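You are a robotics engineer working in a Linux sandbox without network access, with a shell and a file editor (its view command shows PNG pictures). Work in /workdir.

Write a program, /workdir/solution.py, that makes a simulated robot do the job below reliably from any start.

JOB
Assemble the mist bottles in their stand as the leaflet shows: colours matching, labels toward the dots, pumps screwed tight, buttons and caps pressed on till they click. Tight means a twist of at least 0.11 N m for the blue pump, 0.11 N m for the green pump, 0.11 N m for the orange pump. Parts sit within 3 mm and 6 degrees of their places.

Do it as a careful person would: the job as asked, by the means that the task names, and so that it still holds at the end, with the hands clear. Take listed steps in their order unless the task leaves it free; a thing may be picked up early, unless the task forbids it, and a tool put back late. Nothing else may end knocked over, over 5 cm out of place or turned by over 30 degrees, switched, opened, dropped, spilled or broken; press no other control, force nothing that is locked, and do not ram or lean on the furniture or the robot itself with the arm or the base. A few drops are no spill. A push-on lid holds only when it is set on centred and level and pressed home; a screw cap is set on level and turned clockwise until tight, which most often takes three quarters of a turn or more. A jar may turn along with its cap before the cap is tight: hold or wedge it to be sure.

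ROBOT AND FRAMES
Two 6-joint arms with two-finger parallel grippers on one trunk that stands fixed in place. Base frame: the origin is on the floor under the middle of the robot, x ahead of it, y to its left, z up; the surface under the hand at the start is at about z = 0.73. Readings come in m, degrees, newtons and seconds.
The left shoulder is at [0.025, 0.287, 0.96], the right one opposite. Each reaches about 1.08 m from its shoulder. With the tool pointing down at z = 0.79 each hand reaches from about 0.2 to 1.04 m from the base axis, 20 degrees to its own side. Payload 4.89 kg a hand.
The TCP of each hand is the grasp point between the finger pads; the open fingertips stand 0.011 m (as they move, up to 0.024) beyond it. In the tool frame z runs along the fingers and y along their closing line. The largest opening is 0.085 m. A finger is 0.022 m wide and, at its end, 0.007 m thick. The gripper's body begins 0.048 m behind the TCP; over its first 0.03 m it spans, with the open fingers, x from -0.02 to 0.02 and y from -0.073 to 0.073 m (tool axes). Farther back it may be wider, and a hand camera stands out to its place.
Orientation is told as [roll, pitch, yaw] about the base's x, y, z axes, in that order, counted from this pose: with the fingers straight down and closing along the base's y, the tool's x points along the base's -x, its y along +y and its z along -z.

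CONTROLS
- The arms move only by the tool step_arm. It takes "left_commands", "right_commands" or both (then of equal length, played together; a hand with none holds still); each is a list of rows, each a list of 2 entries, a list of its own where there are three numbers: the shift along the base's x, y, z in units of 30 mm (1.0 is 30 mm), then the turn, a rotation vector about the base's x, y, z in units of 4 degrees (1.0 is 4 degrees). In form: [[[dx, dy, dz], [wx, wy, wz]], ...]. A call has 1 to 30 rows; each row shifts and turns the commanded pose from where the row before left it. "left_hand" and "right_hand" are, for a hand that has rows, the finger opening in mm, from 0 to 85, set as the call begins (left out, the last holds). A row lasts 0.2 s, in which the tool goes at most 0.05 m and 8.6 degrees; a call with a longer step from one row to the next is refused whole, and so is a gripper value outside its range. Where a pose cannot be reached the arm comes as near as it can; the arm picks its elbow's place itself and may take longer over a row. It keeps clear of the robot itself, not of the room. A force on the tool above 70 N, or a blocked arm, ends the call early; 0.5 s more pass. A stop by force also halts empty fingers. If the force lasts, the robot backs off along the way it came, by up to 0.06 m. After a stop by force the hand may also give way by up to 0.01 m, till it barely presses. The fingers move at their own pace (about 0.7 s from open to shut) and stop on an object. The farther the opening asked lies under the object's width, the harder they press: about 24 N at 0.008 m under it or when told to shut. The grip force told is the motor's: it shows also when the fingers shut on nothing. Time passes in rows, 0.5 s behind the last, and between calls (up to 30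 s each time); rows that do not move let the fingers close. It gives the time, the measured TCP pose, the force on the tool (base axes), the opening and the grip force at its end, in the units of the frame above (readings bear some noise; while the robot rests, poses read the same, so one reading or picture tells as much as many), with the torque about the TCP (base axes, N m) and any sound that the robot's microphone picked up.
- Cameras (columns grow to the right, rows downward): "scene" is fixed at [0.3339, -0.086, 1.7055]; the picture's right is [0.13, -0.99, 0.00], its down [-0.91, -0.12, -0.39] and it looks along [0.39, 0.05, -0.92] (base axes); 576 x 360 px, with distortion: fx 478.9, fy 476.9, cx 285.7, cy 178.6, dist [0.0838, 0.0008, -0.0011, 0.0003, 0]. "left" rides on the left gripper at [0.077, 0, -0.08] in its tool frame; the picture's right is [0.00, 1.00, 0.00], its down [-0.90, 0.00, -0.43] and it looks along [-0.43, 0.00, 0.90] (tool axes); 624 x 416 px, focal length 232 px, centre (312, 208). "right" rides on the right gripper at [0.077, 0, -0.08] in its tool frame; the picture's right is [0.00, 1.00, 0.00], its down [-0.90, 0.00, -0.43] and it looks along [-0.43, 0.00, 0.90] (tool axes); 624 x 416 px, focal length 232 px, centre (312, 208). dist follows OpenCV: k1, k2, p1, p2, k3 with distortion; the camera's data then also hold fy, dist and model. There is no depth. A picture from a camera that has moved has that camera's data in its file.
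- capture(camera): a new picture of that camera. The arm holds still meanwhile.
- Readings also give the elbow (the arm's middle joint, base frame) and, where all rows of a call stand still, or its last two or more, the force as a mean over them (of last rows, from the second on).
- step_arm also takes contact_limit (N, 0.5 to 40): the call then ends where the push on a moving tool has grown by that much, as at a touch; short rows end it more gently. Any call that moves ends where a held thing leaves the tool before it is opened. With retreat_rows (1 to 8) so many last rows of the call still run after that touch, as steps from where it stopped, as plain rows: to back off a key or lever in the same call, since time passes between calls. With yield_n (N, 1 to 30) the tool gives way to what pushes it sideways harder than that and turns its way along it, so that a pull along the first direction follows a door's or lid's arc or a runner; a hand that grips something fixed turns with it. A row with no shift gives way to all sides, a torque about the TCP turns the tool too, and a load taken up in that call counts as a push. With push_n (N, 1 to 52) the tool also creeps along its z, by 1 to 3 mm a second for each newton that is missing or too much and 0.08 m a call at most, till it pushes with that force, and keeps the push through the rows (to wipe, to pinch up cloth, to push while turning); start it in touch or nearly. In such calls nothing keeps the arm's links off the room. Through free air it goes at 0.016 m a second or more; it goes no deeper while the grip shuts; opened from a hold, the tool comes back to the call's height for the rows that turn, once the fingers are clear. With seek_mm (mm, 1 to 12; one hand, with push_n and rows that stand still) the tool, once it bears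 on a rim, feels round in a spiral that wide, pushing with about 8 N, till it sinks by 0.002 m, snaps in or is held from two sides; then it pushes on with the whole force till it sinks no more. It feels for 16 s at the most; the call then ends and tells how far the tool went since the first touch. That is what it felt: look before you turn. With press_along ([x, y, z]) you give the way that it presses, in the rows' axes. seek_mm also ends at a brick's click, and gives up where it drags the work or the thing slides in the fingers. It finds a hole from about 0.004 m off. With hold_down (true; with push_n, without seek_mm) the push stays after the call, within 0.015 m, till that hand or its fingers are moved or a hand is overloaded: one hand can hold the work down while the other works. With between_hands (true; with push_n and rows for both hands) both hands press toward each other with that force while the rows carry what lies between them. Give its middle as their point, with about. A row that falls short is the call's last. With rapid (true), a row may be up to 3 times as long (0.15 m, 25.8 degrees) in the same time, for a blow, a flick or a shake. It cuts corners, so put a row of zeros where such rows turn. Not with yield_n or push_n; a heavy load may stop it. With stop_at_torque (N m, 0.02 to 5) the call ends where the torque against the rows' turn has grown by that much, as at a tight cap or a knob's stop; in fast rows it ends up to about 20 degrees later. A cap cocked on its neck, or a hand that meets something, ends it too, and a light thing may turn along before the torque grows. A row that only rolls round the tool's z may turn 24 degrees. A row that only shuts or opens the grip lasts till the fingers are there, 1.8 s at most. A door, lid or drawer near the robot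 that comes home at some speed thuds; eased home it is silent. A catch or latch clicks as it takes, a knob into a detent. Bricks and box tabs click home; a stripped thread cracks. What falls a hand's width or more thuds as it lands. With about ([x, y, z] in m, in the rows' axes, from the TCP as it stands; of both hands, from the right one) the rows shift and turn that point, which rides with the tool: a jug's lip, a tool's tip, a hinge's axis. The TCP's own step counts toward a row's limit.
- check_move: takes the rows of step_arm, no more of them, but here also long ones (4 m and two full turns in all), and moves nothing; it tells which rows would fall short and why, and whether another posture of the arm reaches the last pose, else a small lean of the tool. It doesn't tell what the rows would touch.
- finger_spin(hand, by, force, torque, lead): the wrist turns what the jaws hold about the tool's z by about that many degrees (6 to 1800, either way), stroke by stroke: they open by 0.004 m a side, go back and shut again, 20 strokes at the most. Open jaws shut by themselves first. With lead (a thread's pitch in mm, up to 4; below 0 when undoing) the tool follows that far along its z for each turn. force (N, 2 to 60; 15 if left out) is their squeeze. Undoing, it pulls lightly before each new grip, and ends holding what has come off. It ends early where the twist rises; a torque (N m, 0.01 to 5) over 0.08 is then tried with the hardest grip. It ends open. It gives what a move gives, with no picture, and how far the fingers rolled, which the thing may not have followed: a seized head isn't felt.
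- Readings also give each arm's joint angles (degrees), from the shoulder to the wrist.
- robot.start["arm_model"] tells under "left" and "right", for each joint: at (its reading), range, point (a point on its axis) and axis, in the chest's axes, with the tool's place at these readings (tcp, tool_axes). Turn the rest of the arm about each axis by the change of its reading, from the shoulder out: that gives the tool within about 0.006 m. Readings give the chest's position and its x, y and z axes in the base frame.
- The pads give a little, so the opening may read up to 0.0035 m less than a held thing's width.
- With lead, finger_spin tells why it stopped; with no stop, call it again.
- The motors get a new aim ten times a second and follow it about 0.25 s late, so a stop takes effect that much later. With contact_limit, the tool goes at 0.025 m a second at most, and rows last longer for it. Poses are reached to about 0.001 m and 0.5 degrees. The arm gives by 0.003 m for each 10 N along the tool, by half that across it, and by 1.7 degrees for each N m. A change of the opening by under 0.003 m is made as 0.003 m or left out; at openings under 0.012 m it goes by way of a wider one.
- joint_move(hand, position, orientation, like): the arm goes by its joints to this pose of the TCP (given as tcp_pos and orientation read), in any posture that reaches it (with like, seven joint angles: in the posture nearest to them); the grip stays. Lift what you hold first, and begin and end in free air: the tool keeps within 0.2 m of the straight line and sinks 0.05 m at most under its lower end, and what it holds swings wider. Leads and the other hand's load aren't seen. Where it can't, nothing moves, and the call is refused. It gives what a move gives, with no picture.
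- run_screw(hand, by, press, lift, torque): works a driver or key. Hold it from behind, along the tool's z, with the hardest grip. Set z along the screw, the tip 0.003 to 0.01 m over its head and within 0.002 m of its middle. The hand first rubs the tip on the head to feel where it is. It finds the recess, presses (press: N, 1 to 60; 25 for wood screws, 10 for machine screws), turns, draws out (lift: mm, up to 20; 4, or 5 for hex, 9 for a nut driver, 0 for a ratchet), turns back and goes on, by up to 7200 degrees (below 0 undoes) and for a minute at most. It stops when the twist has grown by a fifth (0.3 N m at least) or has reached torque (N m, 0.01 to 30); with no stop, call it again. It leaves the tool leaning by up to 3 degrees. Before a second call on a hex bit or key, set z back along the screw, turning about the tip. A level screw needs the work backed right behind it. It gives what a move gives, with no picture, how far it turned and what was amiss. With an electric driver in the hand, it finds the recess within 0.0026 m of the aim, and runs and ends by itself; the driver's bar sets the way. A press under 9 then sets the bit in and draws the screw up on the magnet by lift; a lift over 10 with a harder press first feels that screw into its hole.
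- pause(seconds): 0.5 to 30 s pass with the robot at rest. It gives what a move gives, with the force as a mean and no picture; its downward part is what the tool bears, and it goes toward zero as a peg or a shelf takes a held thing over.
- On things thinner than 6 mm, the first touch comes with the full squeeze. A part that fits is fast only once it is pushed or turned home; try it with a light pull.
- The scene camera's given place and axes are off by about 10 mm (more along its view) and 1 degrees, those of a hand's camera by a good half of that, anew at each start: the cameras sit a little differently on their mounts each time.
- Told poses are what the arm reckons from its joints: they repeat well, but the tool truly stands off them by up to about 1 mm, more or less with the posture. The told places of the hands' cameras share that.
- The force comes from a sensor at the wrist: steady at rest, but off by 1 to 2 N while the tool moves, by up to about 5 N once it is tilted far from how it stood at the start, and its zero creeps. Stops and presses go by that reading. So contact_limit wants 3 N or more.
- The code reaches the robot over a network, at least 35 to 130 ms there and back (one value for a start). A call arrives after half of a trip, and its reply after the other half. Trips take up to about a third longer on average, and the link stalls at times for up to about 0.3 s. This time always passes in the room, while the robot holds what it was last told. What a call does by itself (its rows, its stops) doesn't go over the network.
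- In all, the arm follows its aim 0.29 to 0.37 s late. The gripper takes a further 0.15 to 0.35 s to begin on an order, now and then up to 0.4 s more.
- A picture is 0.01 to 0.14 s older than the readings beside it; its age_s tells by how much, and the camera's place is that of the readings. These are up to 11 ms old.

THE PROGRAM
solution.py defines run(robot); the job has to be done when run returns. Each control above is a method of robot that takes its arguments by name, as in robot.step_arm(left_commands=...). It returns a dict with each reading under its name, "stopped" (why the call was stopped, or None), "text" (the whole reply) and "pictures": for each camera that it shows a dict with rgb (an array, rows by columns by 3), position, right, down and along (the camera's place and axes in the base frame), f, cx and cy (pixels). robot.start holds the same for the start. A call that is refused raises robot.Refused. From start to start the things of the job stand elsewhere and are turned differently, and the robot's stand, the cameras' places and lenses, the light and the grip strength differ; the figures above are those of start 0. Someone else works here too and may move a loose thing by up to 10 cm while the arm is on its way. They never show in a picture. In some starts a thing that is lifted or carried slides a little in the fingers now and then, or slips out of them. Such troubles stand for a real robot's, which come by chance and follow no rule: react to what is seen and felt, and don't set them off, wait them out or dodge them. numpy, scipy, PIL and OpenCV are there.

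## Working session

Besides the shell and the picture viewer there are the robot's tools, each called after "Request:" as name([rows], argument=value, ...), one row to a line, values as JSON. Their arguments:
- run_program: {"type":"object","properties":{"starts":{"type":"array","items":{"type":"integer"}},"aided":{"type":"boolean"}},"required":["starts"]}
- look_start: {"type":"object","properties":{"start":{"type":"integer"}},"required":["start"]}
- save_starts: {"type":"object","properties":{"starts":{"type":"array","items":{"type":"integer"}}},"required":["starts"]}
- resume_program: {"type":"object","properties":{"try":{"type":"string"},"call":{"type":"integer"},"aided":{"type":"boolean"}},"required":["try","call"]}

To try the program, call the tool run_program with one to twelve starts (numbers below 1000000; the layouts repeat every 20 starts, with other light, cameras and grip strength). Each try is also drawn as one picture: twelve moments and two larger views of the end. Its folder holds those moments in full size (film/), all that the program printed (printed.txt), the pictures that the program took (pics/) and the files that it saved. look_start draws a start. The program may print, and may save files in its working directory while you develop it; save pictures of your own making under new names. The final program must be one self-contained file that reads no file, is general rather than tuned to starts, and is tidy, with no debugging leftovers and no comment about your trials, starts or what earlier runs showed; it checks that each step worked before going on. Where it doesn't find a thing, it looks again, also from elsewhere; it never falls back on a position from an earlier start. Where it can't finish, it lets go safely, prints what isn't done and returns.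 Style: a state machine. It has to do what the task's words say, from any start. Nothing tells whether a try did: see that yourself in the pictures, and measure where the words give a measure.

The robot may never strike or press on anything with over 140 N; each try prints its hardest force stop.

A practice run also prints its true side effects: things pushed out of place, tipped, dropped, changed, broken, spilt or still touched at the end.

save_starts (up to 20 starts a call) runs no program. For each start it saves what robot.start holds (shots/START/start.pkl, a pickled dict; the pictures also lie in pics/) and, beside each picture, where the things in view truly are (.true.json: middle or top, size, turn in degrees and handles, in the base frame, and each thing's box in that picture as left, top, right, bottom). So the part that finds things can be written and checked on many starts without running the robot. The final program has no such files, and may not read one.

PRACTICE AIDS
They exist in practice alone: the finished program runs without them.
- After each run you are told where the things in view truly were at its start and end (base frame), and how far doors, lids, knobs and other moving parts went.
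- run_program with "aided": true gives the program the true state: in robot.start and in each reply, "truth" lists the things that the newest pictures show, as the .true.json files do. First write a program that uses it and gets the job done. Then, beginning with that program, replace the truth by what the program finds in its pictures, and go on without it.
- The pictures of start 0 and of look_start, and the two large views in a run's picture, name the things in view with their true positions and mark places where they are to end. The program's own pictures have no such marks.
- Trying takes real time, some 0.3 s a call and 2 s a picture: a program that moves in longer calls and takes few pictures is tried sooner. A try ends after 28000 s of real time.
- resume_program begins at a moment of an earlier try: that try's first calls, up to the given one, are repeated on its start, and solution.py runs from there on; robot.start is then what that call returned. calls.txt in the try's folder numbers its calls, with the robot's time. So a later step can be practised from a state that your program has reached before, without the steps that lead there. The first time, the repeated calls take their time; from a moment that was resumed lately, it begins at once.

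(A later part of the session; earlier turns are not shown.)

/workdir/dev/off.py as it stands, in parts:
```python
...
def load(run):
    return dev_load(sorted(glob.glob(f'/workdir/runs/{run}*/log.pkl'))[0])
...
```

Request:
run_program(starts=[15,23,24,25,13,20,26,27,28,29,30,32], aided=true)

```text
start 15: the program ran to its end; ended at 805 s after 290 calls; force stops 0; side effects: none; picture: runs/018_start15/film.png
truly, at the start (base frame, m): blue mist bottle middle [0.648, 0.216, 0.795], turned -84.0 degrees; green mist bottle middle [0.837, 0.115, 0.795], turned 55.0 degrees; orange mist bottle middle [0.728, 0.203, 0.795], turned 111.0 degrees; blue pump middle [0.8, -0.33, 0.807], turned -90.0 degrees; blue spray button middle [0.567, -0.098, 0.749], turned 161.0 degrees; blue dust cap middle [0.629, -0.176, 0.753], turned 177.0 degrees; green pump middle [0.8, -0.22, 0.807], turned -90.0 degrees; green spray button middle [0.667, -0.21, 0.749], turned 85.0 degrees; green dust cap middle [0.41, -0.057, 0.741], turned 169.0 degrees; orange pump middle [0.8, -0.275, 0.807], turned -90.0 degrees; orange spray button middle [0.658, -0.242, 0.749], turned 100.0 degrees; orange dust cap middle [0.657, -0.279, 0.753], turned -122.0 degrees; bottle stand middle [0.669, -0.05, 0.76], turned -90.0 degrees; mist bottle board middle [0.715, -0.05, 0.78], turned -90.0 degrees
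truly, at the end (base frame, m): blue mist bottle middle [0.676, 0.012, 0.803], turned -92.0 degrees; green mist bottle middle [0.675, -0.049, 0.803], turned -90.0 degrees; orange mist bottle middle [0.675, -0.112, 0.803], turned -92.0 degrees; blue pump middle [0.676, 0.012, 0.82], turned -69.0 degrees; blue spray button middle [0.568, -0.098, 0.749], turned 161.0 degrees; blue dust cap middle [0.63, -0.174, 0.753], turned 88.0 degrees; green pump middle [0.675, -0.049, 0.82], turned -124.0 degrees; green spray button middle [0.668, -0.21, 0.749], turned 85.0 degrees; green dust cap middle [0.41, -0.057, 0.741], turned 169.0 degrees; orange pump middle [0.675, -0.112, 0.82], turned -165.0 degrees; orange spray button middle [0.659, -0.242, 0.749], turned 100.0 degrees; orange dust cap middle [0.656, -0.279, 0.753], turned 158.0 degrees; bottle stand middle [0.669, -0.05, 0.76], turned -90.0 degrees; mist bottle board middle [0.716, -0.05, 0.78], turned -90.0 degrees; mist bottle leaflet middle [0.983, -0.05, 0.863], turned -90.0 degrees
truly, parts that move: light switch rocker turns from -7 (shut) to 7 (open) degrees: 7 at the start, 7 to 7 on the way, 7 at the end
{'green bottle': 1, 'orange pump': 1}
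[86] FIT: the left arm was stopped: stopped: the held thing left the tool
The green bottle has slipped out of the fingers.
[193] FIT: the right arm was stopped: stopped: the held thing left the tool
The orange pump has slipped out of the fingers.
The orange pump is not where it was seen.
t=805 real=1012 cpu=101 calls=290

start 23: the program ran to its end; ended at 746 s after 264 calls; force stops 0; side effects: none; picture: runs/018_start23/film.png
truly, at the start (base frame, m): blue mist bottle middle [0.664, 0.358, 0.795], turned -133.0 degrees; green mist bottle middle [0.737, 0.123, 0.795], turned 38.0 degrees; orange mist bottle middle [0.738, 0.314, 0.795], turned 137.0 degrees; blue pump middle [0.75, -0.23, 0.807], turned -90.0 degrees; blue spray button middle [0.816, -0.231, 0.749], turned 46.0 degrees; blue dust cap middle [0.599, -0.255, 0.753], turned 161.0 degrees; green pump middle [0.75, -0.12, 0.807], turned -90.0 degrees; green spray button middle [0.492, -0.085, 0.737], turned -43.0 degrees; green dust cap middle [0.487, -0.138, 0.744], turned -168.0 degrees; orange pump middle [0.75, -0.175, 0.807], turned -90.0 degrees; orange spray button middle [0.536, 0.212, 0.749], turned -70.0 degrees; orange dust cap middle [0.513, -0.175, 0.753], turned 120.0 degrees; bottle stand middle [0.619, 0.05, 0.76], turned -90.0 degrees; mist bottle board middle [0.665, 0.05, 0.78], turned -90.0 degrees; mist bottle leaflet middle [0.933, 0.05, 0.863], turned -90.0 degrees
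truly, at the end (base frame, m): blue mist bottle middle [0.626, 0.113, 0.803], turned -92.0 degrees; green mist bottle middle [0.626, 0.051, 0.803], turned -90.0 degrees; orange mist bottle middle [0.625, -0.011, 0.803], turned -90.0 degrees; blue pump middle [0.626, 0.113, 0.82], turned -75.0 degrees; blue spray button middle [0.816, -0.231, 0.749], turned 46.0 degrees; blue dust cap middle [0.598, -0.254, 0.753], turned 161.0 degrees; green pump middle [0.626, 0.051, 0.82], turned -122.0 degrees; green spray button middle [0.492, -0.085, 0.737], turned -43.0 degrees; green dust cap middle [0.487, -0.138, 0.744], turned -168.0 degrees; orange pump middle [0.625, -0.011, 0.82], turned -120.0 degrees; orange spray button middle [0.536, 0.212, 0.749], turned -70.0 degrees; orange dust cap middle [0.512, -0.173, 0.753], turned 121.0 degrees; bottle stand middle [0.619, 0.051, 0.76], turned -91.0 degrees; mist bottle board middle [0.665, 0.05, 0.78], turned -90.0 degrees; mist bottle leaflet middle [0.933, 0.05, 0.863], turned -90.0 degrees
{'blue bottle': 1, 'blue pump': 0}
[66] FIT: the left arm was stopped: stopped: the held thing left the tool
The blue bottle has slipped out of the fingers.
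The blue bottle is not where it was seen.
The orange bottle has slid in the fingers.
The blue bottle has slid in the fingers.
[231] PICK: the right arm was stopped: stopped: the held thing left the tool
The blue pump has slipped out of the fingers.
t=746 real=999 cpu=104 calls=264

start 24: the program ran to its end; ended at 814 s after 299 calls; force stops 0; side effects: none; picture: runs/018_start24/film.png
truly, at the start (base frame, m): blue mist bottle middle [0.566, 0.279, 0.795], turned 167.0 degrees; green mist bottle middle [0.755, 0.165, 0.795], turned -21.0 degrees; orange mist bottle middle [0.412, 0.244, 0.747], turned 83.0 degrees; blue pump middle [0.75, -0.23, 0.807], turned -90.0 degrees; blue spray button middle [0.598, -0.253, 0.749], turned 171.0 degrees; blue dust cap middle [0.539, -0.255, 0.753], turned -112.0 degrees; green pump middle [0.75, -0.12, 0.807], turned -90.0 degrees; green spray button middle [0.625, -0.087, 0.749], turned -67.0 degrees; green dust cap middle [0.711, -0.31, 0.744], turned -101.0 degrees; orange pump middle [0.75, -0.175, 0.807], turned -90.0 degrees; orange spray button middle [0.515, -0.115, 0.749], turned -71.0 degrees; orange dust cap middle [0.689, -0.185, 0.753], turned -105.0 degrees; bottle stand middle [0.619, 0.05, 0.76], turned -90.0 degrees; mist bottle board middle [0.665, 0.05, 0.78], turned -90.0 degrees; mist bottle leaflet middle [0.933, 0.05, 0.863], turned -90.0 degrees
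truly, at the end (base frame, m): blue mist bottle middle [0.624, 0.112, 0.803], turned -90.0 degrees; green mist bottle middle [0.625, 0.05, 0.803], turned -91.0 degrees; orange mist bottle middle [0.625, -0.012, 0.803], turned -89.0 degrees; blue pump middle [0.624, 0.112, 0.82], turned -76.0 degrees; blue spray button middle [0.598, -0.253, 0.749], turned 171.0 degrees; blue dust cap middle [0.539, -0.258, 0.753], turned -108.0 degrees; green pump middle [0.625, 0.05, 0.82], turned -123.0 degrees; green spray button middle [0.625, -0.087, 0.749], turned -67.0 degrees; green dust cap middle [0.711, -0.31, 0.744], turned -101.0 degrees; orange pump middle [0.625, -0.012, 0.82], turned -122.0 degrees; orange spray button middle [0.515, -0.115, 0.749], turned -71.0 degrees; orange dust cap middle [0.688, -0.187, 0.753], turned -109.0 degrees; bottle stand middle [0.619, 0.05, 0.76], turned -90.0 degrees; mist bottle board middle [0.665, 0.05, 0.78], turned -90.0 degrees; mist bottle leaflet middle [0.933, 0.05, 0.863], turned -90.0 degrees
{'green bottle': 1, 'blue pump': 1}
[121] FIT: the left arm was stopped: stopped: the held thing left the tool
The green bottle has slipped out of the fingers.
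[235] FIT: the right arm was stopped: stopped: the held thing left the tool
The blue pump has slipped out of the fingers.
t=814 real=1030 cpu=91 calls=299

start 25: the program ran to its end; ended at 803 s after 291 calls; force stops 0; side effects: none; picture: runs/018_start25/film.png
truly, at the start (base frame, m): blue mist bottle middle [0.534, 0.267, 0.795], turned 116.0 degrees; green mist bottle middle [0.796, 0.026, 0.795], turned 127.0 degrees; orange mist bottle middle [0.574, 0.447, 0.747], turned 91.0 degrees; blue pump middle [0.75, -0.23, 0.807], turned -90.0 degrees; blue spray button middle [0.539, 0.133, 0.749], turned 28.0 degrees; blue dust cap middle [0.576, -0.232, 0.753], turned 154.0 degrees; green pump middle [0.75, -0.12, 0.807], turned -90.0 degrees; green spray button middle [0.52, -0.199, 0.749], turned -34.0 degrees; green dust cap middle [0.509, -0.272, 0.753], turned 152.0 degrees; orange pump middle [0.75, -0.175, 0.807], turned -90.0 degrees; orange spray button middle [0.547, 0.034, 0.749], turned -81.0 degrees; orange dust cap middle [0.629, -0.235, 0.753], turned 164.0 degrees; bottle stand middle [0.619, 0.05, 0.76], turned -90.0 degrees; mist bottle board middle [0.665, 0.05, 0.78], turned -90.0 degrees; mist bottle leaflet middle [0.933, 0.05, 0.863], turned -90.0 degrees
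truly, at the end (base frame, m): blue mist bottle middle [0.625, 0.112, 0.803], turned -88.0 degrees; green mist bottle middle [0.626, 0.05, 0.803], turned -89.0 degrees; orange mist bottle middle [0.625, -0.012, 0.803], turned -88.0 degrees; blue pump middle [0.625, 0.112, 0.82], turned 1.0 degrees; blue spray button middle [0.539, 0.133, 0.749], turned 28.0 degrees; blue dust cap middle [0.575, -0.231, 0.753], turned 154.0 degrees; green pump middle [0.626, 0.05, 0.82], turned 46.0 degrees; green spray button middle [0.52, -0.199, 0.749], turned -34.0 degrees; green dust cap middle [0.329, -0.261, 0.741], turned 4.0 degrees; orange pump middle [0.625, -0.012, 0.82], turned -114.0 degrees; orange spray button middle [0.547, 0.034, 0.749], turned -81.0 degrees; orange dust cap middle [0.627, -0.235, 0.753], turned 165.0 degrees; bottle stand middle [0.619, 0.05, 0.76], turned -90.0 degrees; mist bottle board middle [0.665, 0.05, 0.78], turned -90.0 degrees; mist bottle leaflet middle [0.933, 0.05, 0.863], turned -90.0 degrees
{'orange bottle': 0, 'blue pump': 1}
[84] PICK: the left arm was stopped: stopped: the held thing left the tool
The orange bottle has slid in the fingers.
The orange bottle has slid in the fingers.
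[127] FIT: the right arm was stopped: stopped in row 7 (right hand): the held thing left the tool; the commanded pose is now the measured one
The green pump has slipped out of the fingers.
[172] FIT: the right arm was stopped: stopped: the held thing left the tool
The blue pump has slipped out of the fingers.
t=803 real=1019 cpu=90 calls=291

start 13: the program ran to its end; ended at 741 s after 258 calls; force stops 0; side effects: none; picture: runs/018_start13/film.png
truly, at the start (base frame, m): blue mist bottle middle [0.459, 0.181, 0.795], turned 22.0 degrees; green mist bottle middle [0.724, 0.081, 0.795], turned 157.0 degrees; orange mist bottle middle [0.696, 0.181, 0.795], turned 110.0 degrees; blue pump middle [0.7, -0.38, 0.807], turned -90.0 degrees; blue spray button middle [0.487, -0.392, 0.749], turned -117.0 degrees; blue dust cap middle [0.555, -0.348, 0.753], turned 0.0 degrees; green pump middle [0.7, -0.27, 0.807], turned -90.0 degrees; green spray button middle [0.542, -0.386, 0.749], turned 127.0 degrees; green dust cap middle [0.485, -0.084, 0.753], turned 165.0 degrees; orange pump middle [0.7, -0.325, 0.807], turned -90.0 degrees; orange spray button middle [0.567, 0.024, 0.749], turned -41.0 degrees; orange dust cap middle [0.746, -0.351, 0.753], turned 127.0 degrees; bottle stand middle [0.569, -0.1, 0.76], turned -90.0 degrees; mist bottle board middle [0.615, -0.1, 0.78], turned -90.0 degrees; mist bottle leaflet middle [0.883, -0.1, 0.863], turned -90.0 degrees
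truly, at the end (base frame, m): blue mist bottle middle [0.575, -0.038, 0.803], turned -90.0 degrees; green mist bottle middle [0.576, -0.1, 0.803], turned -88.0 degrees; orange mist bottle middle [0.575, -0.162, 0.803], turned -91.0 degrees; blue pump middle [0.575, -0.038, 0.82], turned -65.0 degrees; blue spray button middle [0.488, -0.392, 0.749], turned -117.0 degrees; blue dust cap middle [0.556, -0.346, 0.753], turned 90.0 degrees; green pump middle [0.576, -0.1, 0.82], turned -112.0 degrees; green spray button middle [0.543, -0.386, 0.749], turned 127.0 degrees; green dust cap middle [0.485, -0.087, 0.753], turned -106.0 degrees; orange pump middle [0.575, -0.162, 0.82], turned -29.0 degrees; orange spray button middle [0.567, 0.024, 0.749], turned -41.0 degrees; orange dust cap middle [0.744, -0.353, 0.753], turned -145.0 degrees; bottle stand middle [0.569, -0.1, 0.76], turned -90.0 degrees; mist bottle board middle [0.615, -0.1, 0.78], turned -90.0 degrees; mist bottle leaflet middle [0.883, -0.1, 0.863], turned -90.0 degrees
{'green bottle': 1, 'blue pump': 0}
[74] FIT: the left arm was stopped: stopped: the held thing left the tool
The green bottle has slipped out of the fingers.
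[225] PICK: the right arm was stopped: stopped: the held thing left the tool
The blue pump has slipped out of the fingers.
t=741 real=1031 cpu=111 calls=258

start 20: the program ran to its end; ended at 670 s after 211 calls; force stops 0; side effects: none; picture: runs/018_start20/film.png
truly, at the start (base frame, m): blue mist bottle middle [0.744, 0.267, 0.795], turned 159.0 degrees; green mist bottle middle [0.85, 0.142, 0.795], turned -95.0 degrees; orange mist bottle middle [0.826, 0.228, 0.795], turned -68.0 degrees; blue pump middle [0.8, -0.28, 0.807], turned -90.0 degrees; blue spray button middle [0.595, -0.036, 0.749], turned 77.0 degrees; blue dust cap middle [0.56, -0.362, 0.741], turned -92.0 degrees; green pump middle [0.8, -0.17, 0.807], turned -90.0 degrees; green spray button middle [0.873, -0.325, 0.749], turned -97.0 degrees; green dust cap middle [0.585, -0.255, 0.753], turned 88.0 degrees; orange pump middle [0.8, -0.225, 0.807], turned -90.0 degrees; orange spray button middle [0.635, -0.288, 0.749], turned -135.0 degrees; orange dust cap middle [0.728, -0.289, 0.753], turned 173.0 degrees; bottle stand middle [0.669, 0.0, 0.76], turned -90.0 degrees; mist bottle board middle [0.715, 0.0, 0.78], turned -90.0 degrees
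truly, at the end (base frame, m): blue mist bottle middle [0.675, 0.061, 0.803], turned -88.0 degrees; green mist bottle middle [0.675, -0.001, 0.803], turned -91.0 degrees; orange mist bottle middle [0.676, -0.063, 0.803], turned -91.0 degrees; blue pump middle [0.675, 0.061, 0.82], turned -91.0 degrees; blue spray button middle [0.595, -0.037, 0.749], turned 77.0 degrees; blue dust cap middle [0.56, -0.362, 0.741], turned -92.0 degrees; green pump middle [0.675, -0.001, 0.82], turned -121.0 degrees; green spray button middle [0.873, -0.326, 0.749], turned -97.0 degrees; green dust cap middle [0.583, -0.256, 0.753], turned 176.0 degrees; orange pump middle [0.676, -0.063, 0.82], turned -126.0 degrees; orange spray button middle [0.635, -0.289, 0.749], turned -135.0 degrees; orange dust cap middle [0.729, -0.288, 0.753], turned 83.0 degrees; bottle stand middle [0.669, -0.001, 0.76], turned -90.0 degrees; mist bottle board middle [0.715, -0.001, 0.78], turned -90.0 degrees; mist bottle leaflet middle [0.983, 0.0, 0.863], turned -90.0 degrees
{'orange bottle': 0, 'blue pump': 0}
The blue bottle has slid in the fingers.
[81] PICK: the left arm was stopped: stopped: the held thing left the tool
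The orange bottle has slipped out of the fingers.
The green pump has slid in the fingers.
The orange pump has slid in the fingers.
[178] PICK: the right arm was stopped: stopped: the held thing left the tool
The blue pump has slipped out of the fingers.
The blue pump has slid in the fingers.
t=670 real=913 cpu=75 calls=211

start 26: the program ran to its end; ended at 700 s after 236 calls; force stops 0; side effects: none; picture: runs/018_start26/film.png
truly, at the start (base frame, m): blue mist bottle middle [0.732, 0.247, 0.795], turned 178.0 degrees; green mist bottle middle [0.794, 0.15, 0.795], turned 84.0 degrees; orange mist bottle middle [0.524, -0.021, 0.795], turned -136.0 degrees; blue pump middle [0.75, -0.33, 0.807], turned -90.0 degrees; blue spray button middle [0.513, -0.342, 0.749], turned 77.0 degrees; blue dust cap middle [0.51, -0.13, 0.753], turned -113.0 degrees; green pump middle [0.75, -0.22, 0.807], turned -90.0 degrees; green spray button middle [0.583, -0.186, 0.749], turned 57.0 degrees; green dust cap middle [0.79, -0.408, 0.744], turned -84.0 degrees; orange pump middle [0.75, -0.275, 0.807], turned -90.0 degrees; orange spray button middle [0.593, -0.247, 0.749], turned -130.0 degrees; orange dust cap middle [0.671, -0.308, 0.753], turned 128.0 degrees; bottle stand middle [0.619, -0.05, 0.76], turned -90.0 degrees; mist bottle board middle [0.665, -0.05, 0.78], turned -90.0 degrees
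truly, at the end (base frame, m): blue mist bottle middle [0.626, 0.007, 0.803], turned -91.0 degrees; green mist bottle middle [0.626, -0.054, 0.803], turned -91.0 degrees; orange mist bottle middle [0.625, -0.117, 0.803], turned -89.0 degrees; blue pump middle [0.626, 0.007, 0.82], turned -77.0 degrees; blue spray button middle [0.513, -0.343, 0.749], turned 77.0 degrees; blue dust cap middle [0.507, -0.13, 0.753], turned 164.0 degrees; green pump middle [0.626, -0.054, 0.82], turned -131.0 degrees; green spray button middle [0.583, -0.187, 0.749], turned 57.0 degrees; green dust cap middle [0.79, -0.408, 0.744], turned -84.0 degrees; orange pump middle [0.625, -0.117, 0.82], turned -117.0 degrees; orange spray button middle [0.593, -0.248, 0.749], turned -130.0 degrees; orange dust cap middle [0.669, -0.31, 0.753], turned -145.0 degrees; bottle stand middle [0.619, -0.055, 0.76], turned -90.0 degrees; mist bottle board middle [0.665, -0.051, 0.78], turned -90.0 degrees; mist bottle leaflet middle [0.933, -0.05, 0.863], turned -90.0 degrees
{'green bottle': 0, 'orange pump': 1}
[87] PICK: the left arm was stopped: stopped: the held thing left the tool
The green bottle has slipped out of the fingers.
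[173] FIT: the right arm was stopped: stopped: the held thing left the tool
The orange pump has slipped out of the fingers.
t=700 real=961 cpu=97 calls=236

start 27: the program ran to its end; ended at 648 s after 209 calls; force stops 0; side effects: none; picture: runs/018_start27/film.png
truly, at the start (base frame, m): blue mist bottle middle [0.527, 0.31, 0.795], turned -4.0 degrees; green mist bottle middle [0.659, 0.261, 0.795], turned 46.0 degrees; orange mist bottle middle [0.565, 0.373, 0.795], turned 152.0 degrees; blue pump middle [0.75, -0.23, 0.807], turned -90.0 degrees; blue spray button middle [0.707, -0.177, 0.749], turned 124.0 degrees; blue dust cap middle [0.796, -0.221, 0.753], turned 114.0 degrees; green pump middle [0.75, -0.12, 0.807], turned -90.0 degrees; green spray button middle [0.534, 0.077, 0.749], turned 153.0 degrees; green dust cap middle [0.793, -0.18, 0.753], turned -79.0 degrees; orange pump middle [0.75, -0.175, 0.807], turned -90.0 degrees; orange spray button middle [0.512, -0.1, 0.749], turned 12.0 degrees; orange dust cap middle [0.533, -0.221, 0.753], turned -48.0 degrees; bottle stand middle [0.619, 0.05, 0.76], turned -90.0 degrees; mist bottle board middle [0.665, 0.05, 0.78], turned -90.0 degrees; mist bottle leaflet middle [0.933, 0.05, 0.863], turned -90.0 degrees
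truly, at the end (base frame, m): blue mist bottle middle [0.625, 0.112, 0.803], turned -89.0 degrees; green mist bottle middle [0.625, 0.05, 0.803], turned -89.0 degrees; orange mist bottle middle [0.625, -0.012, 0.803], turned -90.0 degrees; blue pump middle [0.625, 0.112, 0.82], turned -79.0 degrees; blue spray button middle [0.707, -0.177, 0.749], turned 124.0 degrees; blue dust cap middle [0.795, -0.222, 0.753], turned -159.0 degrees; green pump middle [0.625, 0.05, 0.82], turned -123.0 degrees; green spray button middle [0.534, 0.077, 0.749], turned 153.0 degrees; green dust cap middle [0.791, -0.181, 0.753], turned -166.0 degrees; orange pump middle [0.625, -0.012, 0.82], turned -124.0 degrees; orange spray button middle [0.512, -0.1, 0.749], turned 12.0 degrees; orange dust cap middle [0.532, -0.223, 0.753], turned -136.0 degrees; bottle stand middle [0.619, 0.049, 0.76], turned -90.0 degrees; mist bottle board middle [0.665, 0.05, 0.78], turned -90.0 degrees; mist bottle leaflet middle [0.933, 0.05, 0.863], turned -90.0 degrees
{'blue bottle': 1, 'blue pump': 0}
[46] FIT: the left arm was stopped: stopped: the held thing left the tool
The blue bottle has slipped out of the fingers.
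[176] PICK: the right arm was stopped: stopped: the held thing left the tool
The blue pump has slipped out of the fingers.
t=648 real=919 cpu=74 calls=209

start 28: the program ran to its end; ended at 700 s after 230 calls; force stops 0; side effects: none; picture: runs/018_start28/film.png
truly, at the start (base frame, m): blue mist bottle middle [0.58, 0.117, 0.795], turned -96.0 degrees; green mist bottle middle [0.733, 0.145, 0.795], turned 56.0 degrees; orange mist bottle middle [0.707, 0.243, 0.795], turned 142.0 degrees; blue pump middle [0.8, -0.33, 0.807], turned -90.0 degrees; blue spray button middle [0.603, 0.055, 0.749], turned 80.0 degrees; blue dust cap middle [0.636, -0.238, 0.753], turned -102.0 degrees; green pump middle [0.8, -0.22, 0.807], turned -90.0 degrees; green spray button middle [0.589, -0.281, 0.749], turned 50.0 degrees; green dust cap middle [0.851, -0.322, 0.753], turned -84.0 degrees; orange pump middle [0.8, -0.275, 0.807], turned -90.0 degrees; orange spray button middle [0.56, -0.183, 0.749], turned 119.0 degrees; orange dust cap middle [0.572, -0.053, 0.753], turned 58.0 degrees; bottle stand middle [0.669, -0.05, 0.76], turned -90.0 degrees; mist bottle board middle [0.715, -0.05, 0.78], turned -90.0 degrees
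truly, at the end (base frame, m): blue mist bottle middle [0.676, 0.011, 0.803], turned -89.0 degrees; green mist bottle middle [0.676, -0.051, 0.803], turned -88.0 degrees; orange mist bottle middle [0.676, -0.113, 0.803], turned -90.0 degrees; blue pump middle [0.676, 0.011, 0.82], turned 61.0 degrees; blue spray button middle [0.604, 0.055, 0.749], turned 80.0 degrees; blue dust cap middle [0.635, -0.238, 0.753], turned 171.0 degrees; green pump middle [0.676, -0.051, 0.82], turned -120.0 degrees; orange pump middle [0.676, -0.113, 0.82], turned -127.0 degrees; orange spray button middle [0.561, -0.183, 0.749], turned 119.0 degrees; orange dust cap middle [0.571, -0.053, 0.753], turned 146.0 degrees; bottle stand middle [0.67, -0.051, 0.76], turned -90.0 degrees; mist bottle board middle [0.716, -0.05, 0.78], turned -90.0 degrees; mist bottle leaflet middle [0.983, -0.05, 0.863], turned -90.0 degrees
{'blue bottle': 1, 'blue pump': 1}
[45] FIT: the left arm was stopped: stopped: the held thing left the tool
The blue bottle has slipped out of the fingers.
[171] FIT: the right arm was stopped: stopped: the held thing left the tool
The blue pump has slipped out of the fingers.
t=700 real=926 cpu=68 calls=230

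start 29: the program ran to its end; ended at 803 s after 319 calls; force stops 0; side effects: none; picture: runs/018_start29/film.png
truly, at the start (base frame, m): blue mist bottle middle [0.656, 0.341, 0.795], turned -104.0 degrees; green mist bottle middle [0.731, -0.004, 0.795], turned -169.0 degrees; orange mist bottle middle [0.428, 0.18, 0.747], turned 101.0 degrees; blue pump middle [0.75, -0.23, 0.807], turned -90.0 degrees; blue spray button middle [0.515, -0.262, 0.749], turned 39.0 degrees; blue dust cap middle [0.635, -0.08, 0.753], turned 165.0 degrees; green pump middle [0.75, -0.12, 0.807], turned -90.0 degrees; green spray button middle [0.692, -0.301, 0.737], turned 147.0 degrees; green dust cap middle [0.84, -0.276, 0.746], turned 21.0 degrees; orange pump middle [0.75, -0.175, 0.807], turned -90.0 degrees; orange spray button middle [0.542, 0.07, 0.749], turned 143.0 degrees; orange dust cap middle [0.618, -0.237, 0.753], turned -130.0 degrees; bottle stand middle [0.619, 0.05, 0.76], turned -90.0 degrees; mist bottle board middle [0.665, 0.05, 0.78], turned -90.0 degrees; mist bottle leaflet middle [0.933, 0.05, 0.863], turned -90.0 degrees
truly, at the end (base frame, m): blue mist bottle middle [0.626, 0.113, 0.803], turned -89.0 degrees; green mist bottle middle [0.626, 0.051, 0.803], turned -91.0 degrees; orange mist bottle middle [0.626, -0.011, 0.803], turned -91.0 degrees; blue pump middle [0.626, 0.113, 0.82], turned 149.0 degrees; blue spray button middle [0.516, -0.262, 0.749], turned 39.0 degrees; blue dust cap middle [0.636, -0.08, 0.753], turned 165.0 degrees; green pump middle [0.626, 0.051, 0.82], turned -127.0 degrees; green spray button middle [0.692, -0.301, 0.737], turned 147.0 degrees; green dust cap middle [0.842, -0.276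, 0.746], turned 22.0 degrees; orange pump middle [0.626, -0.011, 0.82], turned -131.0 degrees; orange spray button middle [0.543, 0.07, 0.749], turned 143.0 degrees; orange dust cap middle [0.619, -0.237, 0.753], turned -130.0 degrees; bottle stand middle [0.62, 0.051, 0.76], turned -90.0 degrees; mist bottle board middle [0.666, 0.05, 0.78], turned -90.0 degrees; mist bottle leaflet middle [0.933, 0.05, 0.863], turned -90.0 degrees
{'green bottle': 1, 'blue pump': 1}
[103] FIT: the left arm was stopped: stopped: the held thing left the tool
The green bottle has slipped out of the fingers.
The blue bottle has slid in the fingers.
[255] FIT: the right arm was stopped: stopped: the held thing left the tool
The blue pump has slipped out of the fingers.
t=803 real=1031 cpu=95 calls=319

start 30: the program ran to its end; ended at 714 s after 245 calls; force stops 0; side effects: none; picture: runs/018_start30/film.png
truly, at the start (base frame, m): blue mist bottle middle [0.526, 0.094, 0.795], turned 46.0 degrees; green mist bottle middle [0.796, 0.126, 0.795], turned 176.0 degrees; orange mist bottle middle [0.767, 0.242, 0.795], turned -19.0 degrees; blue pump middle [0.75, -0.28, 0.807], turned -90.0 degrees; blue spray button middle [0.546, -0.058, 0.749], turned 41.0 degrees; blue dust cap middle [0.54, -0.179, 0.753], turned -79.0 degrees; green pump middle [0.75, -0.17, 0.807], turned -90.0 degrees; green spray button middle [0.55, 0.007, 0.749], turned 39.0 degrees; green dust cap middle [0.602, -0.252, 0.753], turned -120.0 degrees; orange pump middle [0.75, -0.225, 0.807], turned -90.0 degrees; orange spray button middle [0.69, -0.26, 0.749], turned 138.0 degrees; orange dust cap middle [0.486, -0.229, 0.741], turned 177.0 degrees; bottle stand middle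 [0.619, 0.0, 0.76], turned -90.0 degrees; mist bottle board middle [0.665, 0.0, 0.78], turned -90.0 degrees
truly, at the end (base frame, m): blue mist bottle middle [0.626, 0.062, 0.803], turned -92.0 degrees; green mist bottle middle [0.626, 0.0, 0.803], turned -91.0 degrees; orange mist bottle middle [0.626, -0.063, 0.803], turned -90.0 degrees; blue pump middle [0.626, 0.062, 0.82], turned -67.0 degrees; blue spray button middle [0.543, -0.074, 0.749], turned 53.0 degrees; blue dust cap middle [0.538, -0.18, 0.753], turned -166.0 degrees; green pump middle [0.626, 0.0, 0.82], turned -71.0 degrees; green spray button middle [0.55, 0.007, 0.749], turned 39.0 degrees; orange pump middle [0.626, -0.063, 0.82], turned -120.0 degrees; orange spray button middle [0.69, -0.26, 0.749], turned 138.0 degrees; bottle stand middle [0.62, 0.0, 0.76], turned -90.0 degrees; mist bottle board middle [0.665, 0.0, 0.78], turned -90.0 degrees; mist bottle leaflet middle [0.933, 0.0, 0.863], turned -90.0 degrees
{'blue bottle': 1, 'green pump': 1}
[46] FIT: the left arm was stopped: stopped: the held thing left the tool
The blue bottle has slipped out of the fingers.
[125] FIT: the right arm was stopped: stopped: the held thing left the tool
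The green pump has slipped out of the fingers.
The green pump is not where it was seen.
t=714 real=900 cpu=81 calls=245

start 32: the program ran to its end; ended at 625 s after 214 calls; force stops 0; side effects: none; picture: runs/018_start32/film.png
truly, at the start (base frame, m): blue mist bottle middle [0.495, 0.197, 0.795], turned -84.0 degrees; green mist bottle middle [0.717, -0.061, 0.795], turned -120.0 degrees; orange mist bottle middle [0.475, -0.025, 0.795], turned 114.0 degrees; blue pump middle [0.7, -0.33, 0.807], turned -90.0 degrees; blue dust cap middle [0.538, -0.299, 0.753], turned 114.0 degrees; green pump middle [0.7, -0.22, 0.807], turned -90.0 degrees; green spray button middle [0.482, -0.148, 0.749], turned 59.0 degrees; green dust cap middle [0.482, -0.286, 0.753], turned 65.0 degrees; orange pump middle [0.7, -0.275, 0.807], turned -90.0 degrees; orange spray button middle [0.507, 0.036, 0.749], turned 125.0 degrees; orange dust cap middle [0.506, -0.362, 0.753], turned 50.0 degrees; bottle stand middle [0.569, -0.05, 0.76], turned -90.0 degrees; mist bottle board middle [0.615, -0.05, 0.78], turned -90.0 degrees; mist bottle leaflet middle [0.883, -0.05, 0.863], turned -90.0 degrees
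truly, at the end (base frame, m): blue mist bottle middle [0.576, 0.012, 0.803], turned -89.0 degrees; green mist bottle middle [0.575, -0.05, 0.803], turned -91.0 degrees; orange mist bottle middle [0.576, -0.112, 0.803], turned -89.0 degrees; blue pump middle [0.576, 0.012, 0.82], turned -52.0 degrees; blue spray button middle [0.747, -0.292, 0.749], turned 41.0 degrees; green pump middle [0.575, -0.05, 0.82], turned -127.0 degrees; green spray button middle [0.483, -0.148, 0.749], turned 59.0 degrees; orange pump middle [0.576, -0.112, 0.82], turned -116.0 degrees; orange spray button middle [0.508, 0.036, 0.749], turned 125.0 degrees; bottle stand middle [0.57, -0.05, 0.76], turned -90.0 degrees; mist bottle board middle [0.616, -0.05, 0.78], turned -90.0 degrees; mist bottle leaflet middle [0.883, -0.05, 0.863], turned -90.0 degrees
{'orange bottle': 0, 'blue pump': 0}
[45] PICK: the right arm was stopped: stopped: the held thing left the tool
The orange bottle has slipped out of the fingers.
[180] PICK: the right arm was stopped: stopped: the held thing left the tool
The blue pump has slipped out of the fingers.
t=625 real=873 cpu=59 calls=214
```

```bash
cd /workdir/dev; cat t38.py; python t38.py 018 2>&1 | tail -30
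```

```text
from off import *
for run in runs(sys.argv[1:]):
    log=load(run);last=None;out=[]
    for n,c in enumerate(log[0]):
        t=dev_truth(c[2]).get('bottle stand')
        if t:
            k=np.r_[1000*np.array(t['centre'][:2]),t['yaw']]
            if last is not None and np.abs(k-last).max()>.5:
                st=[s for s in log[1] if s[2]<n][-1]
                out.append('%d %s/%s%s %s'%(n,st[1],c[0][:6],'+hold' if c[1].get('hold_down') else '',(k-last).round().astype(int)))
            last=k
    print(run,'; '.join(out[:9]))
018_start13 
018_start15 231 SCREW/finger [1 0 0]; 271 FIT/step_a [-1  0  0]
018_start20 133 SCREW/finger [ 0 -1  0]
018_start23 96 FIT/step_a [-1  2  0]; 213 SCREW/finger [ 0 -1  0]; 257 SCREW/finger [ 1  0 -1]
018_start24 279 FIT/step_a [-1  0  0]; 289 SCREW/step_a [1 0 0]
018_start25 
018_start26 149 SCREW/step_a [1 0 0]; 154 SCREW/finger [-1  0  0]; 186 PICK/step_a [1 0 0]; 197 SCREW/finger [-1 -4  0]; 229 SCREW/finger [ 0 -1  0]
018_start27 158 SCREW/finger [ 0 -1  0]
018_start28 152 SCREW/finger [1 0 0]; 223 SCREW/finger [ 0 -1  0]
018_start29 236 SCREW/finger [1 0 0]; 298 FIT/step_a [0 1 0]
018_start30 207 SET_DOWN/step_a [1 0 0]
018_start32 207 SCREW/finger [1 0 0]
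```

```bash
cd /workdir/dev; cat pc.py; python pc.py 018_start26 186 199 "bottle stand" "orange pump" | cut -c1-330; grep -n "\[19[0-9]\]\|\[18[6-9]\]" ../runs/018_start26/notes.txt | cut -c1-200; cat t39.py
```

```text
# pc.py RUN a b : print calls
from off import *
log=load(sys.argv[1]);calls=log[0]
for n in range(int(sys.argv[2]),min(int(sys.argv[3])+1,len(calls))):
    name,kw,d=calls[n];o={k:v for k,v in kw.items() if 'commands' not in k}
    a='left' if 'left_commands' in kw or kw.get('hand')=='left' or kw.get('camera')=='left' else 'right'
    rows=np.array(kw.get(a+'_commands',np.zeros((0,2,3))))
    print(n,name[:7],a[0],len(rows),(30*rows[:,0].sum(0)).round(1),o,'->',*([(1000*np.array(d[a+'_tcp_pos'])).round(1),np.array(d[a+'_orientation']),np.array(d[a+'_contact_force']),d[a+'_opening']] if a+'_tcp_pos' in d else []),str(d.get('stopped') or '')[:70],d.get('heard') or '')
    for p in sys.argv[4:]:
        t=dev_truth(d).get(p)
        if t: print('         ',p,1000*np.array(t['centre']),t['yaw'],t['tilt'])
186 step_ar r 3 [ 0.5 -0.2 94. ] {} -> [ 625.6 -114.1  967.4] [ 0.3  0.3 13.1] [-0.4 -0.9 -0.4] 0.0252  
          bottle stand [620. -50. 760.] -90.0 0
          orange pump [ 627. -114.  920.] -119.0 0
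187 step_ar r 3 [-0.6  0.8 13. ] {} -> [ 624.5 -112.6  980.7] [-0.1  0.  14.8] [ 0.3  0.2 -0.6] 0.0252  
          bottle stand [620. -50. 760.] -90.0 0
          orange pump [ 626. -112.  933.] -118.0 1
188 capture r 0 [0. 0. 0.] {'camera': 'right'} ->  
          bottle stand [620. -50. 760.] -90.0 0
          orange pump [ 626. -112.  933.] -118.0 1
189 step_ar r 2 [-0.5 -0.5 -0. ] {} -> [ 624.1 -113.5  980.7] [-0.1 -0.1 14.8] [ 0.3  0.1 -0.7] 0.0252  
          bottle stand [620. -50. 760.] -90.0 0
          orange pump [ 626. -113.  933.] -118.0 1
190 step_ar r 22 [  0.   0. -86.] {'contact_limit': 5.0} -> [ 624.2 -113.   894.7] [ 0.   0.  14.7] [-0.6 -0.1 -0.1] 0.0252  
          bottle stand [620. -50. 760.] -90.0 0
          orange pump [ 626. -113.  847.] -118.0 0
191 step_ar r 11 [  0.   0. -22.] {'contact_limit': 5.0} -> [ 624.2 -112.8  873.3] [ 0.   0.  14.8] [-0.2 -0.4  1.3] 0.0252  
          bottle stand [620. -50. 760.] -90.0 0
          orange pump [ 626. -113.  826.] -118.0 1
192 step_ar l 12 [ 137.2 -469.3 -179.1] {} -> [535.7 -18.1 851.7] [ -0.1 -54.8  -0.3] [-0.1 -0.4 -2.4] 0.0204  
          bottle stand [620. -50. 760.] -90.0 0
          orange pump [ 625. -113.  826.] -118.0 0
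193 step_ar l 2 [ 36.9  -0.1 -38.8] {} -> [573.2 -18.5 813.3] [ -0.1 -54.8  -0.3] [ 0.  -0.7 -2.3] 0.0204  
          bottle stand [620. -50. 760.] -90.0 0
          orange pump [ 625. -112.  826.] -118.0 0
194 step_ar l 8 [  0.   0. -18.] {'contact_limit': 5.0} -> [572.8 -18.5 799.8] [ -0.1 -54.8  -0.3] [-0.3 -0.3 -0.8] 0.0204 stopped in row 8 (left hand): the force on the tool changed by as much 
          bottle stand [620. -50. 760.] -90.0 0
          orange pump [ 625. -113.  826.] -118.0 0
195 step_ar l 3 [ 0.   0.  -5.6] {'contact_limit': 5.0} -> [572.7 -18.5 799.8] [ -0.1 -54.8  -0.3] [-0.7 -0.6 -1.5] 0.0204 stopped in row 3 (left hand): the force on the tool changed by as much 
          bottle stand [620. -50. 760.] -90.0 0
          orange pump [ 625. -113.  826.] -118.0 0
196 step_ar l 5 [0. 0. 0.] {'push_n': 26.0, 'press_along': [0, 0, -1], 'hold_down': True} -> [572.3 -18.8 799.2] [ -0.2 -56.2  -0.1] [-3.1  3.8 27.5] 0.0208  
          bottle stand [620. -50. 760.] -90.0 0
          orange pump [ 625. -112.  826.] -118.0 0
197 finger_ r 0 [0. 0. 0.] {'hand': 'right', 'by': 1080, 'lead': 3.0, 'torque': 0.22} -> [ 624.4 -116.5  870. ] [ 0.3 -0.8  4.6] [0.2 0.  0. ] 0.0384 the twist at the wrist rose to the torque asked for 
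          bottle stand [619. -54. 760.] -90.0 0
          orange pump [ 625. -116.  820.] -117.0 0
198 step_ar r 1 [0. 0. 0.] {'right_hand': 35.6} -> [ 623.8 -116.4  869.5] [ 0.3 -0.8  4.6] [0.2 0.  0.2] 0.0356  
          bottle stand [619. -54. 760.] -90.0 0
          orange pump [ 625. -116.  820.] -117.0 0
199 step_ar r 1 [-0.6 -0.3 45. ] {} -> [ 624.6 -117.2  914.1] [ 0.3 -0.8  4.6] [0.2 0.  0.1] 0.0356  
          bottle stand [619. -54. 760.] -90.0 0
          orange pump [ 625. -116.  820.] -117.0 0
100:[186] t=474 real=636 cpu=85 FIT orange pump right
101:    [188] load 0.54 0.55 [ 0.94 -0.   -0.63]
102:    [188] stand [ 0.01 -0.66  0.02] 0.82
103:    [189] TRUE aim error [0. 1.] z err 1.95 tilt 1 yaw -118.0 -90.0 stand err [-0.26 -0.67 -0.95]
104:    [191] lowered 0.0 [-0.2 -0.4  1.3] False
105:[191] t=484 real=650 cpu=85 SCREW orange pump right
106:    [195] braced 5.61
107:    [197] call finger_spin None the twist at the wrist rose to the torque asked for
108:    [197] screwed 714.0 True
from off import *
for run in runs(sys.argv[1:]):
    log=load(run);calls=log[0]
    for n,c in enumerate(calls):
        if c[0]!='finger_spin': continue
        h=c[1]['hand'];o='left' if h=='right' else 'right';a,b=calls[n-1][2],c[2]
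        Ta,Tb=truth(log,n-1),truth(log,n);s=[s for s in log[1] if s[2]<n][-1];pn=s[3]['parts'][s[3]['job']['part'][1]]['name']
        S=1000*np.array(Ta['bottle stand']['centre']);g=lambda d,k:np.array(d[k])
        print(run[9:],pn[:2],'brace',(1000*g(a,o+'_tcp_pos')-S)[:2].round(),g(a,o+'_orientation').round(),'F',g(a,o+'_contact_force').round(),g(b,o+'_contact_force').round(),'dbr',(1000*(g(b,o+'_tcp_pos')-g(a,o+'_tcp_pos'))).round(),
          'dtcp',(1000*(g(b,h+'_tcp_pos')-g(a,h+'_tcp_pos'))).round(),'dpump',(1000*(np.array(Tb[pn]['centre'])-Ta[pn]['centre'])).round()[:2],'dyaw',Tb['bottle stand']['yaw']-Ta['bottle stand']['yaw'],Tb[pn]['yaw']-Tb[pn.replace('pump','bottle')]['yaw'])
```

```bash
cd /workdir/dev; python t39.py 018 | cut -c1-220; python - <<'E'
from off import *
log=load('018_start26');print(log[0][197][2]['text'][:1500])
E
```

```text
13 gr brace [-45.  78.] [ -0. -56.   0.] F [ 2.  1. 25.] [ 3. -0. 25.] dbr [ 0. -0.  0.] dtcp [-1. -1. -5.] dpump [ 0. -1.] dyaw 0.0 -24.0
13 or brace [-47.  32.] [ -0. -56.   0.] F [ 1. -1. 27.] [ 2. -1. 27.] dbr [ 0. -0.  0.] dtcp [-0. -1. -3.] dpump [0. 0.] dyaw 0.0 62.0
13 bl brace [-45. -46.] [ -0. -56.   1.] F [ 3.  2. 25.] [ 2.  0. 26.] dbr [ 0. -0.  0.] dtcp [-1. -0. -4.] dpump [-1.  0.] dyaw 0.0 25.0
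15 gr brace [-46.  78.] [  0. -56.   0.] F [-2.  3. 25.] [-1.  2. 25.] dbr [ 0. -0. -0.] dtcp [ 1. -1. -4.] dpump [0. 0.] dyaw 0.0 -33.0
15 bl brace [-47. -32.] [  0. -56.  -0.] F [-5.  4. 26.] [-2.  2. 25.] dbr [ 0. -0.  0.] dtcp [-1. -1. -5.] dpump [ 1. -1.] dyaw 0.0 23.0
15 or brace [-47.  32.] [ -0. -56.  -1.] F [-3.  1. 25.] [-3.  1. 25.] dbr [ 0. -0.  0.] dtcp [ 1.  1. -4.] dpump [ 2. -1.] dyaw 0.0 -73.0
20 gr brace [-49.  77.] [ -0. -56.   0.] F [-2.  3. 25.] [-2.  2. 25.] dbr [ 0. -0.  0.] dtcp [ 2.  0. -7.] dpump [0. 0.] dyaw 0.0 -30.0
20 or brace [-47.  31.] [ -0. -56.   1.] F [-2.  3. 25.] [-2.  1. 24.] dbr [ 0. -0.  0.] dtcp [ 1. -0. -5.] dpump [ 2. -1.] dyaw 0.0 -35.0
20 bl brace [-47. -32.] [ -0. -56.   1.] F [-1.  3. 26.] [-1.  1. 26.] dbr [ 0. -0.  0.] dtcp [ 1.  0. -1.] dpump [0. 0.] dyaw 0.0 -3.0
23 gr brace [-47.  77.] [ -0. -57.   0.] F [-2.  2. 26.] [-1.  2. 26.] dbr [ 0.  0. -0.] dtcp [-1. -1. -6.] dpump [0. 0.] dyaw 0.0 -32.0
23 or brace [-46.  30.] [  0. -56.  -0.] F [-2.  3. 26.] [-1.  2. 26.] dbr [ 0. -0. -0.] dtcp [-0. -0. -4.] dpump [1. 0.] dyaw 0.0 -30.0
23 bl brace [-47. -46.] [ -0. -56.   1.] F [-4.  2. 26.] [-2.  1. 26.] dbr [ 1. -0. -0.] dtcp [ 0. -0. -4.] dpump [2. 0.] dyaw -1.0 17.0
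24 gr brace [-48.  78.] [ -0. -57.  -0.] F [-3.  1. 25.] [-4. -0. 26.] dbr [ 0. -0.  0.] dtcp [ 2.  0. -5.] dpump [0. 0.] dyaw 0.0 -32.0
24 or brace [-46.  31.] [  0. -57.  -0.] F [-2.  2. 25.] [-2.  1. 25.] dbr [ 0. -0.  0.] dtcp [ 1.  0. -2.] dpump [0. 0.] dyaw 0.0 -33.0
24 bl brace [-48. -31.] [  0. -56.  -0.] F [-0. -2. 27.] [-0. -0. 27.] dbr [0. 0. 0.] dtcp [-1.  0. -2.] dpump [0. 0.] dyaw 0.0 14.0
25 or brace [-45.  32.] [ -0. -56.   0.] F [-0.  3. 26.] [-0.  2. 26.] dbr [ 0. -0.  0.] dtcp [-0. -0. -4.] dpump [0. 0.] dyaw 0.0 -26.0
25 gr brace [-46.  79.] [  0. -56.  -0.] F [ 0.  3. 26.] [ 0.  2. 26.] dbr [ 0. -0.  0.] dtcp [ 0.  1. -3.] dpump [-1.  0.] dyaw 0.0 135.0
25 bl brace [-45. -31.] [  0. -56.  -0.] F [ 1. -3. 26.] [ 1. -2. 26.] dbr [0. 0. 0.] dtcp [ 0.  0. -5.] dpump [0. 0.] dyaw 0.0 89.0
26 gr brace [-47.  77.] [ -0. -57.  -0.] F [-1.  3. 26.] [-0.  1. 26.] dbr [ 0. -0.  0.] dtcp [ 1. -2. -4.] dpump [ 1. -1.] dyaw 0.0 -41.0
26 or brace [-48.  31.] [ -0. -56.  -0.] F [-3.  4. 28.] [ 0.  0. 26.] dbr [ 0. -0.  0.] dtcp [ 1. -4. -3.] dpump [ 0. -4.] dyaw 0.0 -28.0
26 bl brace [-48. -31.] [ -0. -56.  -0.] F [-1.  4. 26.] [-1.  2. 27.] dbr [ 0. -1.  0.] dtcp [-0. -0. -6.] dpump [ 0. -1.] dyaw 0.0 14.0
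27 gr brace [-46.  78.] [ -0. -56.   0.] F [ 1.  2. 25.] [ 1.  2. 25.] dbr [ 0. -0.  0.] dtcp [ 0.  1. -4.] dpump [1. 0.] dyaw 0.0 -34.0
27 or brace [-47.  31.] [ -0. -56.   0.] F [ 0.  4. 26.] [ 1.  3. 25.] dbr [ 0. -0.  0.] dtcp [ 1.  1. -5.] dpump [1. 1.] dyaw 0.0 -34.0
27 bl brace [-48. -45.] [ -0. -56.   0.] F [-1.  2. 26.] [-0.  2. 26.] dbr [0. 0. 0.] dtcp [ 0. -0. -3.] dpump [0. 1.] dyaw 0.0 10.0
28 gr brace [-46.  77.] [ -0. -56.   1.] F [-1.  2. 25.] [-0.  1. 25.] dbr [ 0. -0.  0.] dtcp [ 0. -0. -5.] dpump [1. 0.] dyaw 0.0 -32.0
28 or brace [-46.  31.] [ -0. -56.   0.] F [-1.  1. 27.] [-0.  0. 27.] dbr [ 0. -0.  0.] dtcp [ 0.  0. -5.] dpump [1. 0.] dyaw 0.0 -36.0
28 bl brace [-47. -30.] [ -0. -57.   0.] F [ 1.  3. 26.] [ 2.  2. 26.] dbr [ 0. -0.  0.] dtcp [ 0. -1. -3.] dpump [0. 0.] dyaw 0.0 150.0
29 gr brace [-47.  78.] [ -0. -56.   0.] F [-1.  3. 26.] [ 1.  1. 27.] dbr [0. 0. 0.] dtcp [ 0.  0. -5.] dpump [1. 0.] dyaw 0.0 -36.0
29 or brace [-46.  31.] [ -0. -56.   0.] F [-0.  2. 27.] [ 1.  1. 27.] dbr [ 0. -0. -0.] dtcp [ 1. -0. -4.] dpump [1. 0.] dyaw 0.0 -40.0
29 bl brace [-46. -32.] [  0. -56.  -1.] F [ 2.  0. 26.] [ 2.  2. 26.] dbr [0. 0. 0.] dtcp [-1. -0. -4.] dpump [0. 0.] dyaw 0.0 238.0
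30 or brace [-45.  31.] [ -1. -56.   1.] F [-2.  2. 25.] [-3.  1. 25.] dbr [ 0. -0.  0.] dtcp [ 0. -0. -3.] dpump [ 1. -1.] dyaw 0.0 -30.0
30 bl brace [-47. -31.] [ -0. -57.   0.] F [-2.  3. 26.] [-2.  2. 26.] dbr [ 0. -0.  0.] dtcp [-0. -0. -5.] dpump [ 1. -1.] dyaw 0.0 25.0
30 gr brace [-47.  76.] [  0. -57.   0.] F [-5.  2. 27.] [-4.  1. 25.] dbr [ 0. -0.  0.] dtcp [ 0.  0. -4.] dpump [0. 0.] dyaw 0.0 20.0
32 gr brace [-47.  79.] [ -0. -56.   0.] F [ 0.  1. 25.] [ 2.  0. 25.] dbr [ 0. -0.  0.] dtcp [-0. -1. -5.] dpump [ 0. -1.] dyaw 0.0 -36.0
32 or brace [-45.  31.] [ -0. -56.   0.] F [ 3. -0. 25.] [ 3. -1. 25.] dbr [ 0. -0.  0.] dtcp [-0. -0. -5.] dpump [ 0. -1.] dyaw 0.0 -27.0
32 bl brace [-46. -45.] [ -0. -56.   0.] F [ 1.  1. 25.] [ 2. -0. 25.] dbr [ 0. -0. -0.] dtcp [ 0.  0. -2.] dpump [0. 0.] dyaw 0.0 37.0
time: 568.6
left_tcp_pos: [0.5724, -0.0192, 0.7992]
left_orientation: [-1.0, -56.3, 0.3]
left_contact_force: [0.3, 0.5, 25.8]
left_mean force: [0.34, 0.43, 25.7]
left_still pressing with: 26
left_torque: [0.01, -0.73, -0.07]
left_opening: 0.0208
left_grasp_force: 0.1
left_joint angles: [40.0, 50.7, 0.0, 110.7, 210.6, 121.6, 25.0]
left_elbow: [0.3071, 0.2028, 1.2288]
right_tcp_pos: [0.6244, -0.1165, 0.87]
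right_orientation: [0.3, -0.8, 4.6]
right_contact_force: [0.2, 0.0, 0.0]
right_mean force: [0.2, 0.03, -0.14]
right_torque: [0.01, 0.04, -0.01]
right_opening: 0.0384
right_grasp_force: 0.0
right_joint angles: [16.1, 28.3, 0.0, 96.5, 125.6, 89.9, 11.6]
right_elbow: [0.252, -0.3568, 1.334]
chest position: [-0.0004, 0.0001, 0.9601]
chest axes: [[1.0, 0.0, 0.0006], [0.0, 1.0, 0.0], [-0.0006, 0.0, 1.0]]
fingers rolled: 714.0
strokes: 8
stopped: the twist at the wrist rose to the torque asked for
```

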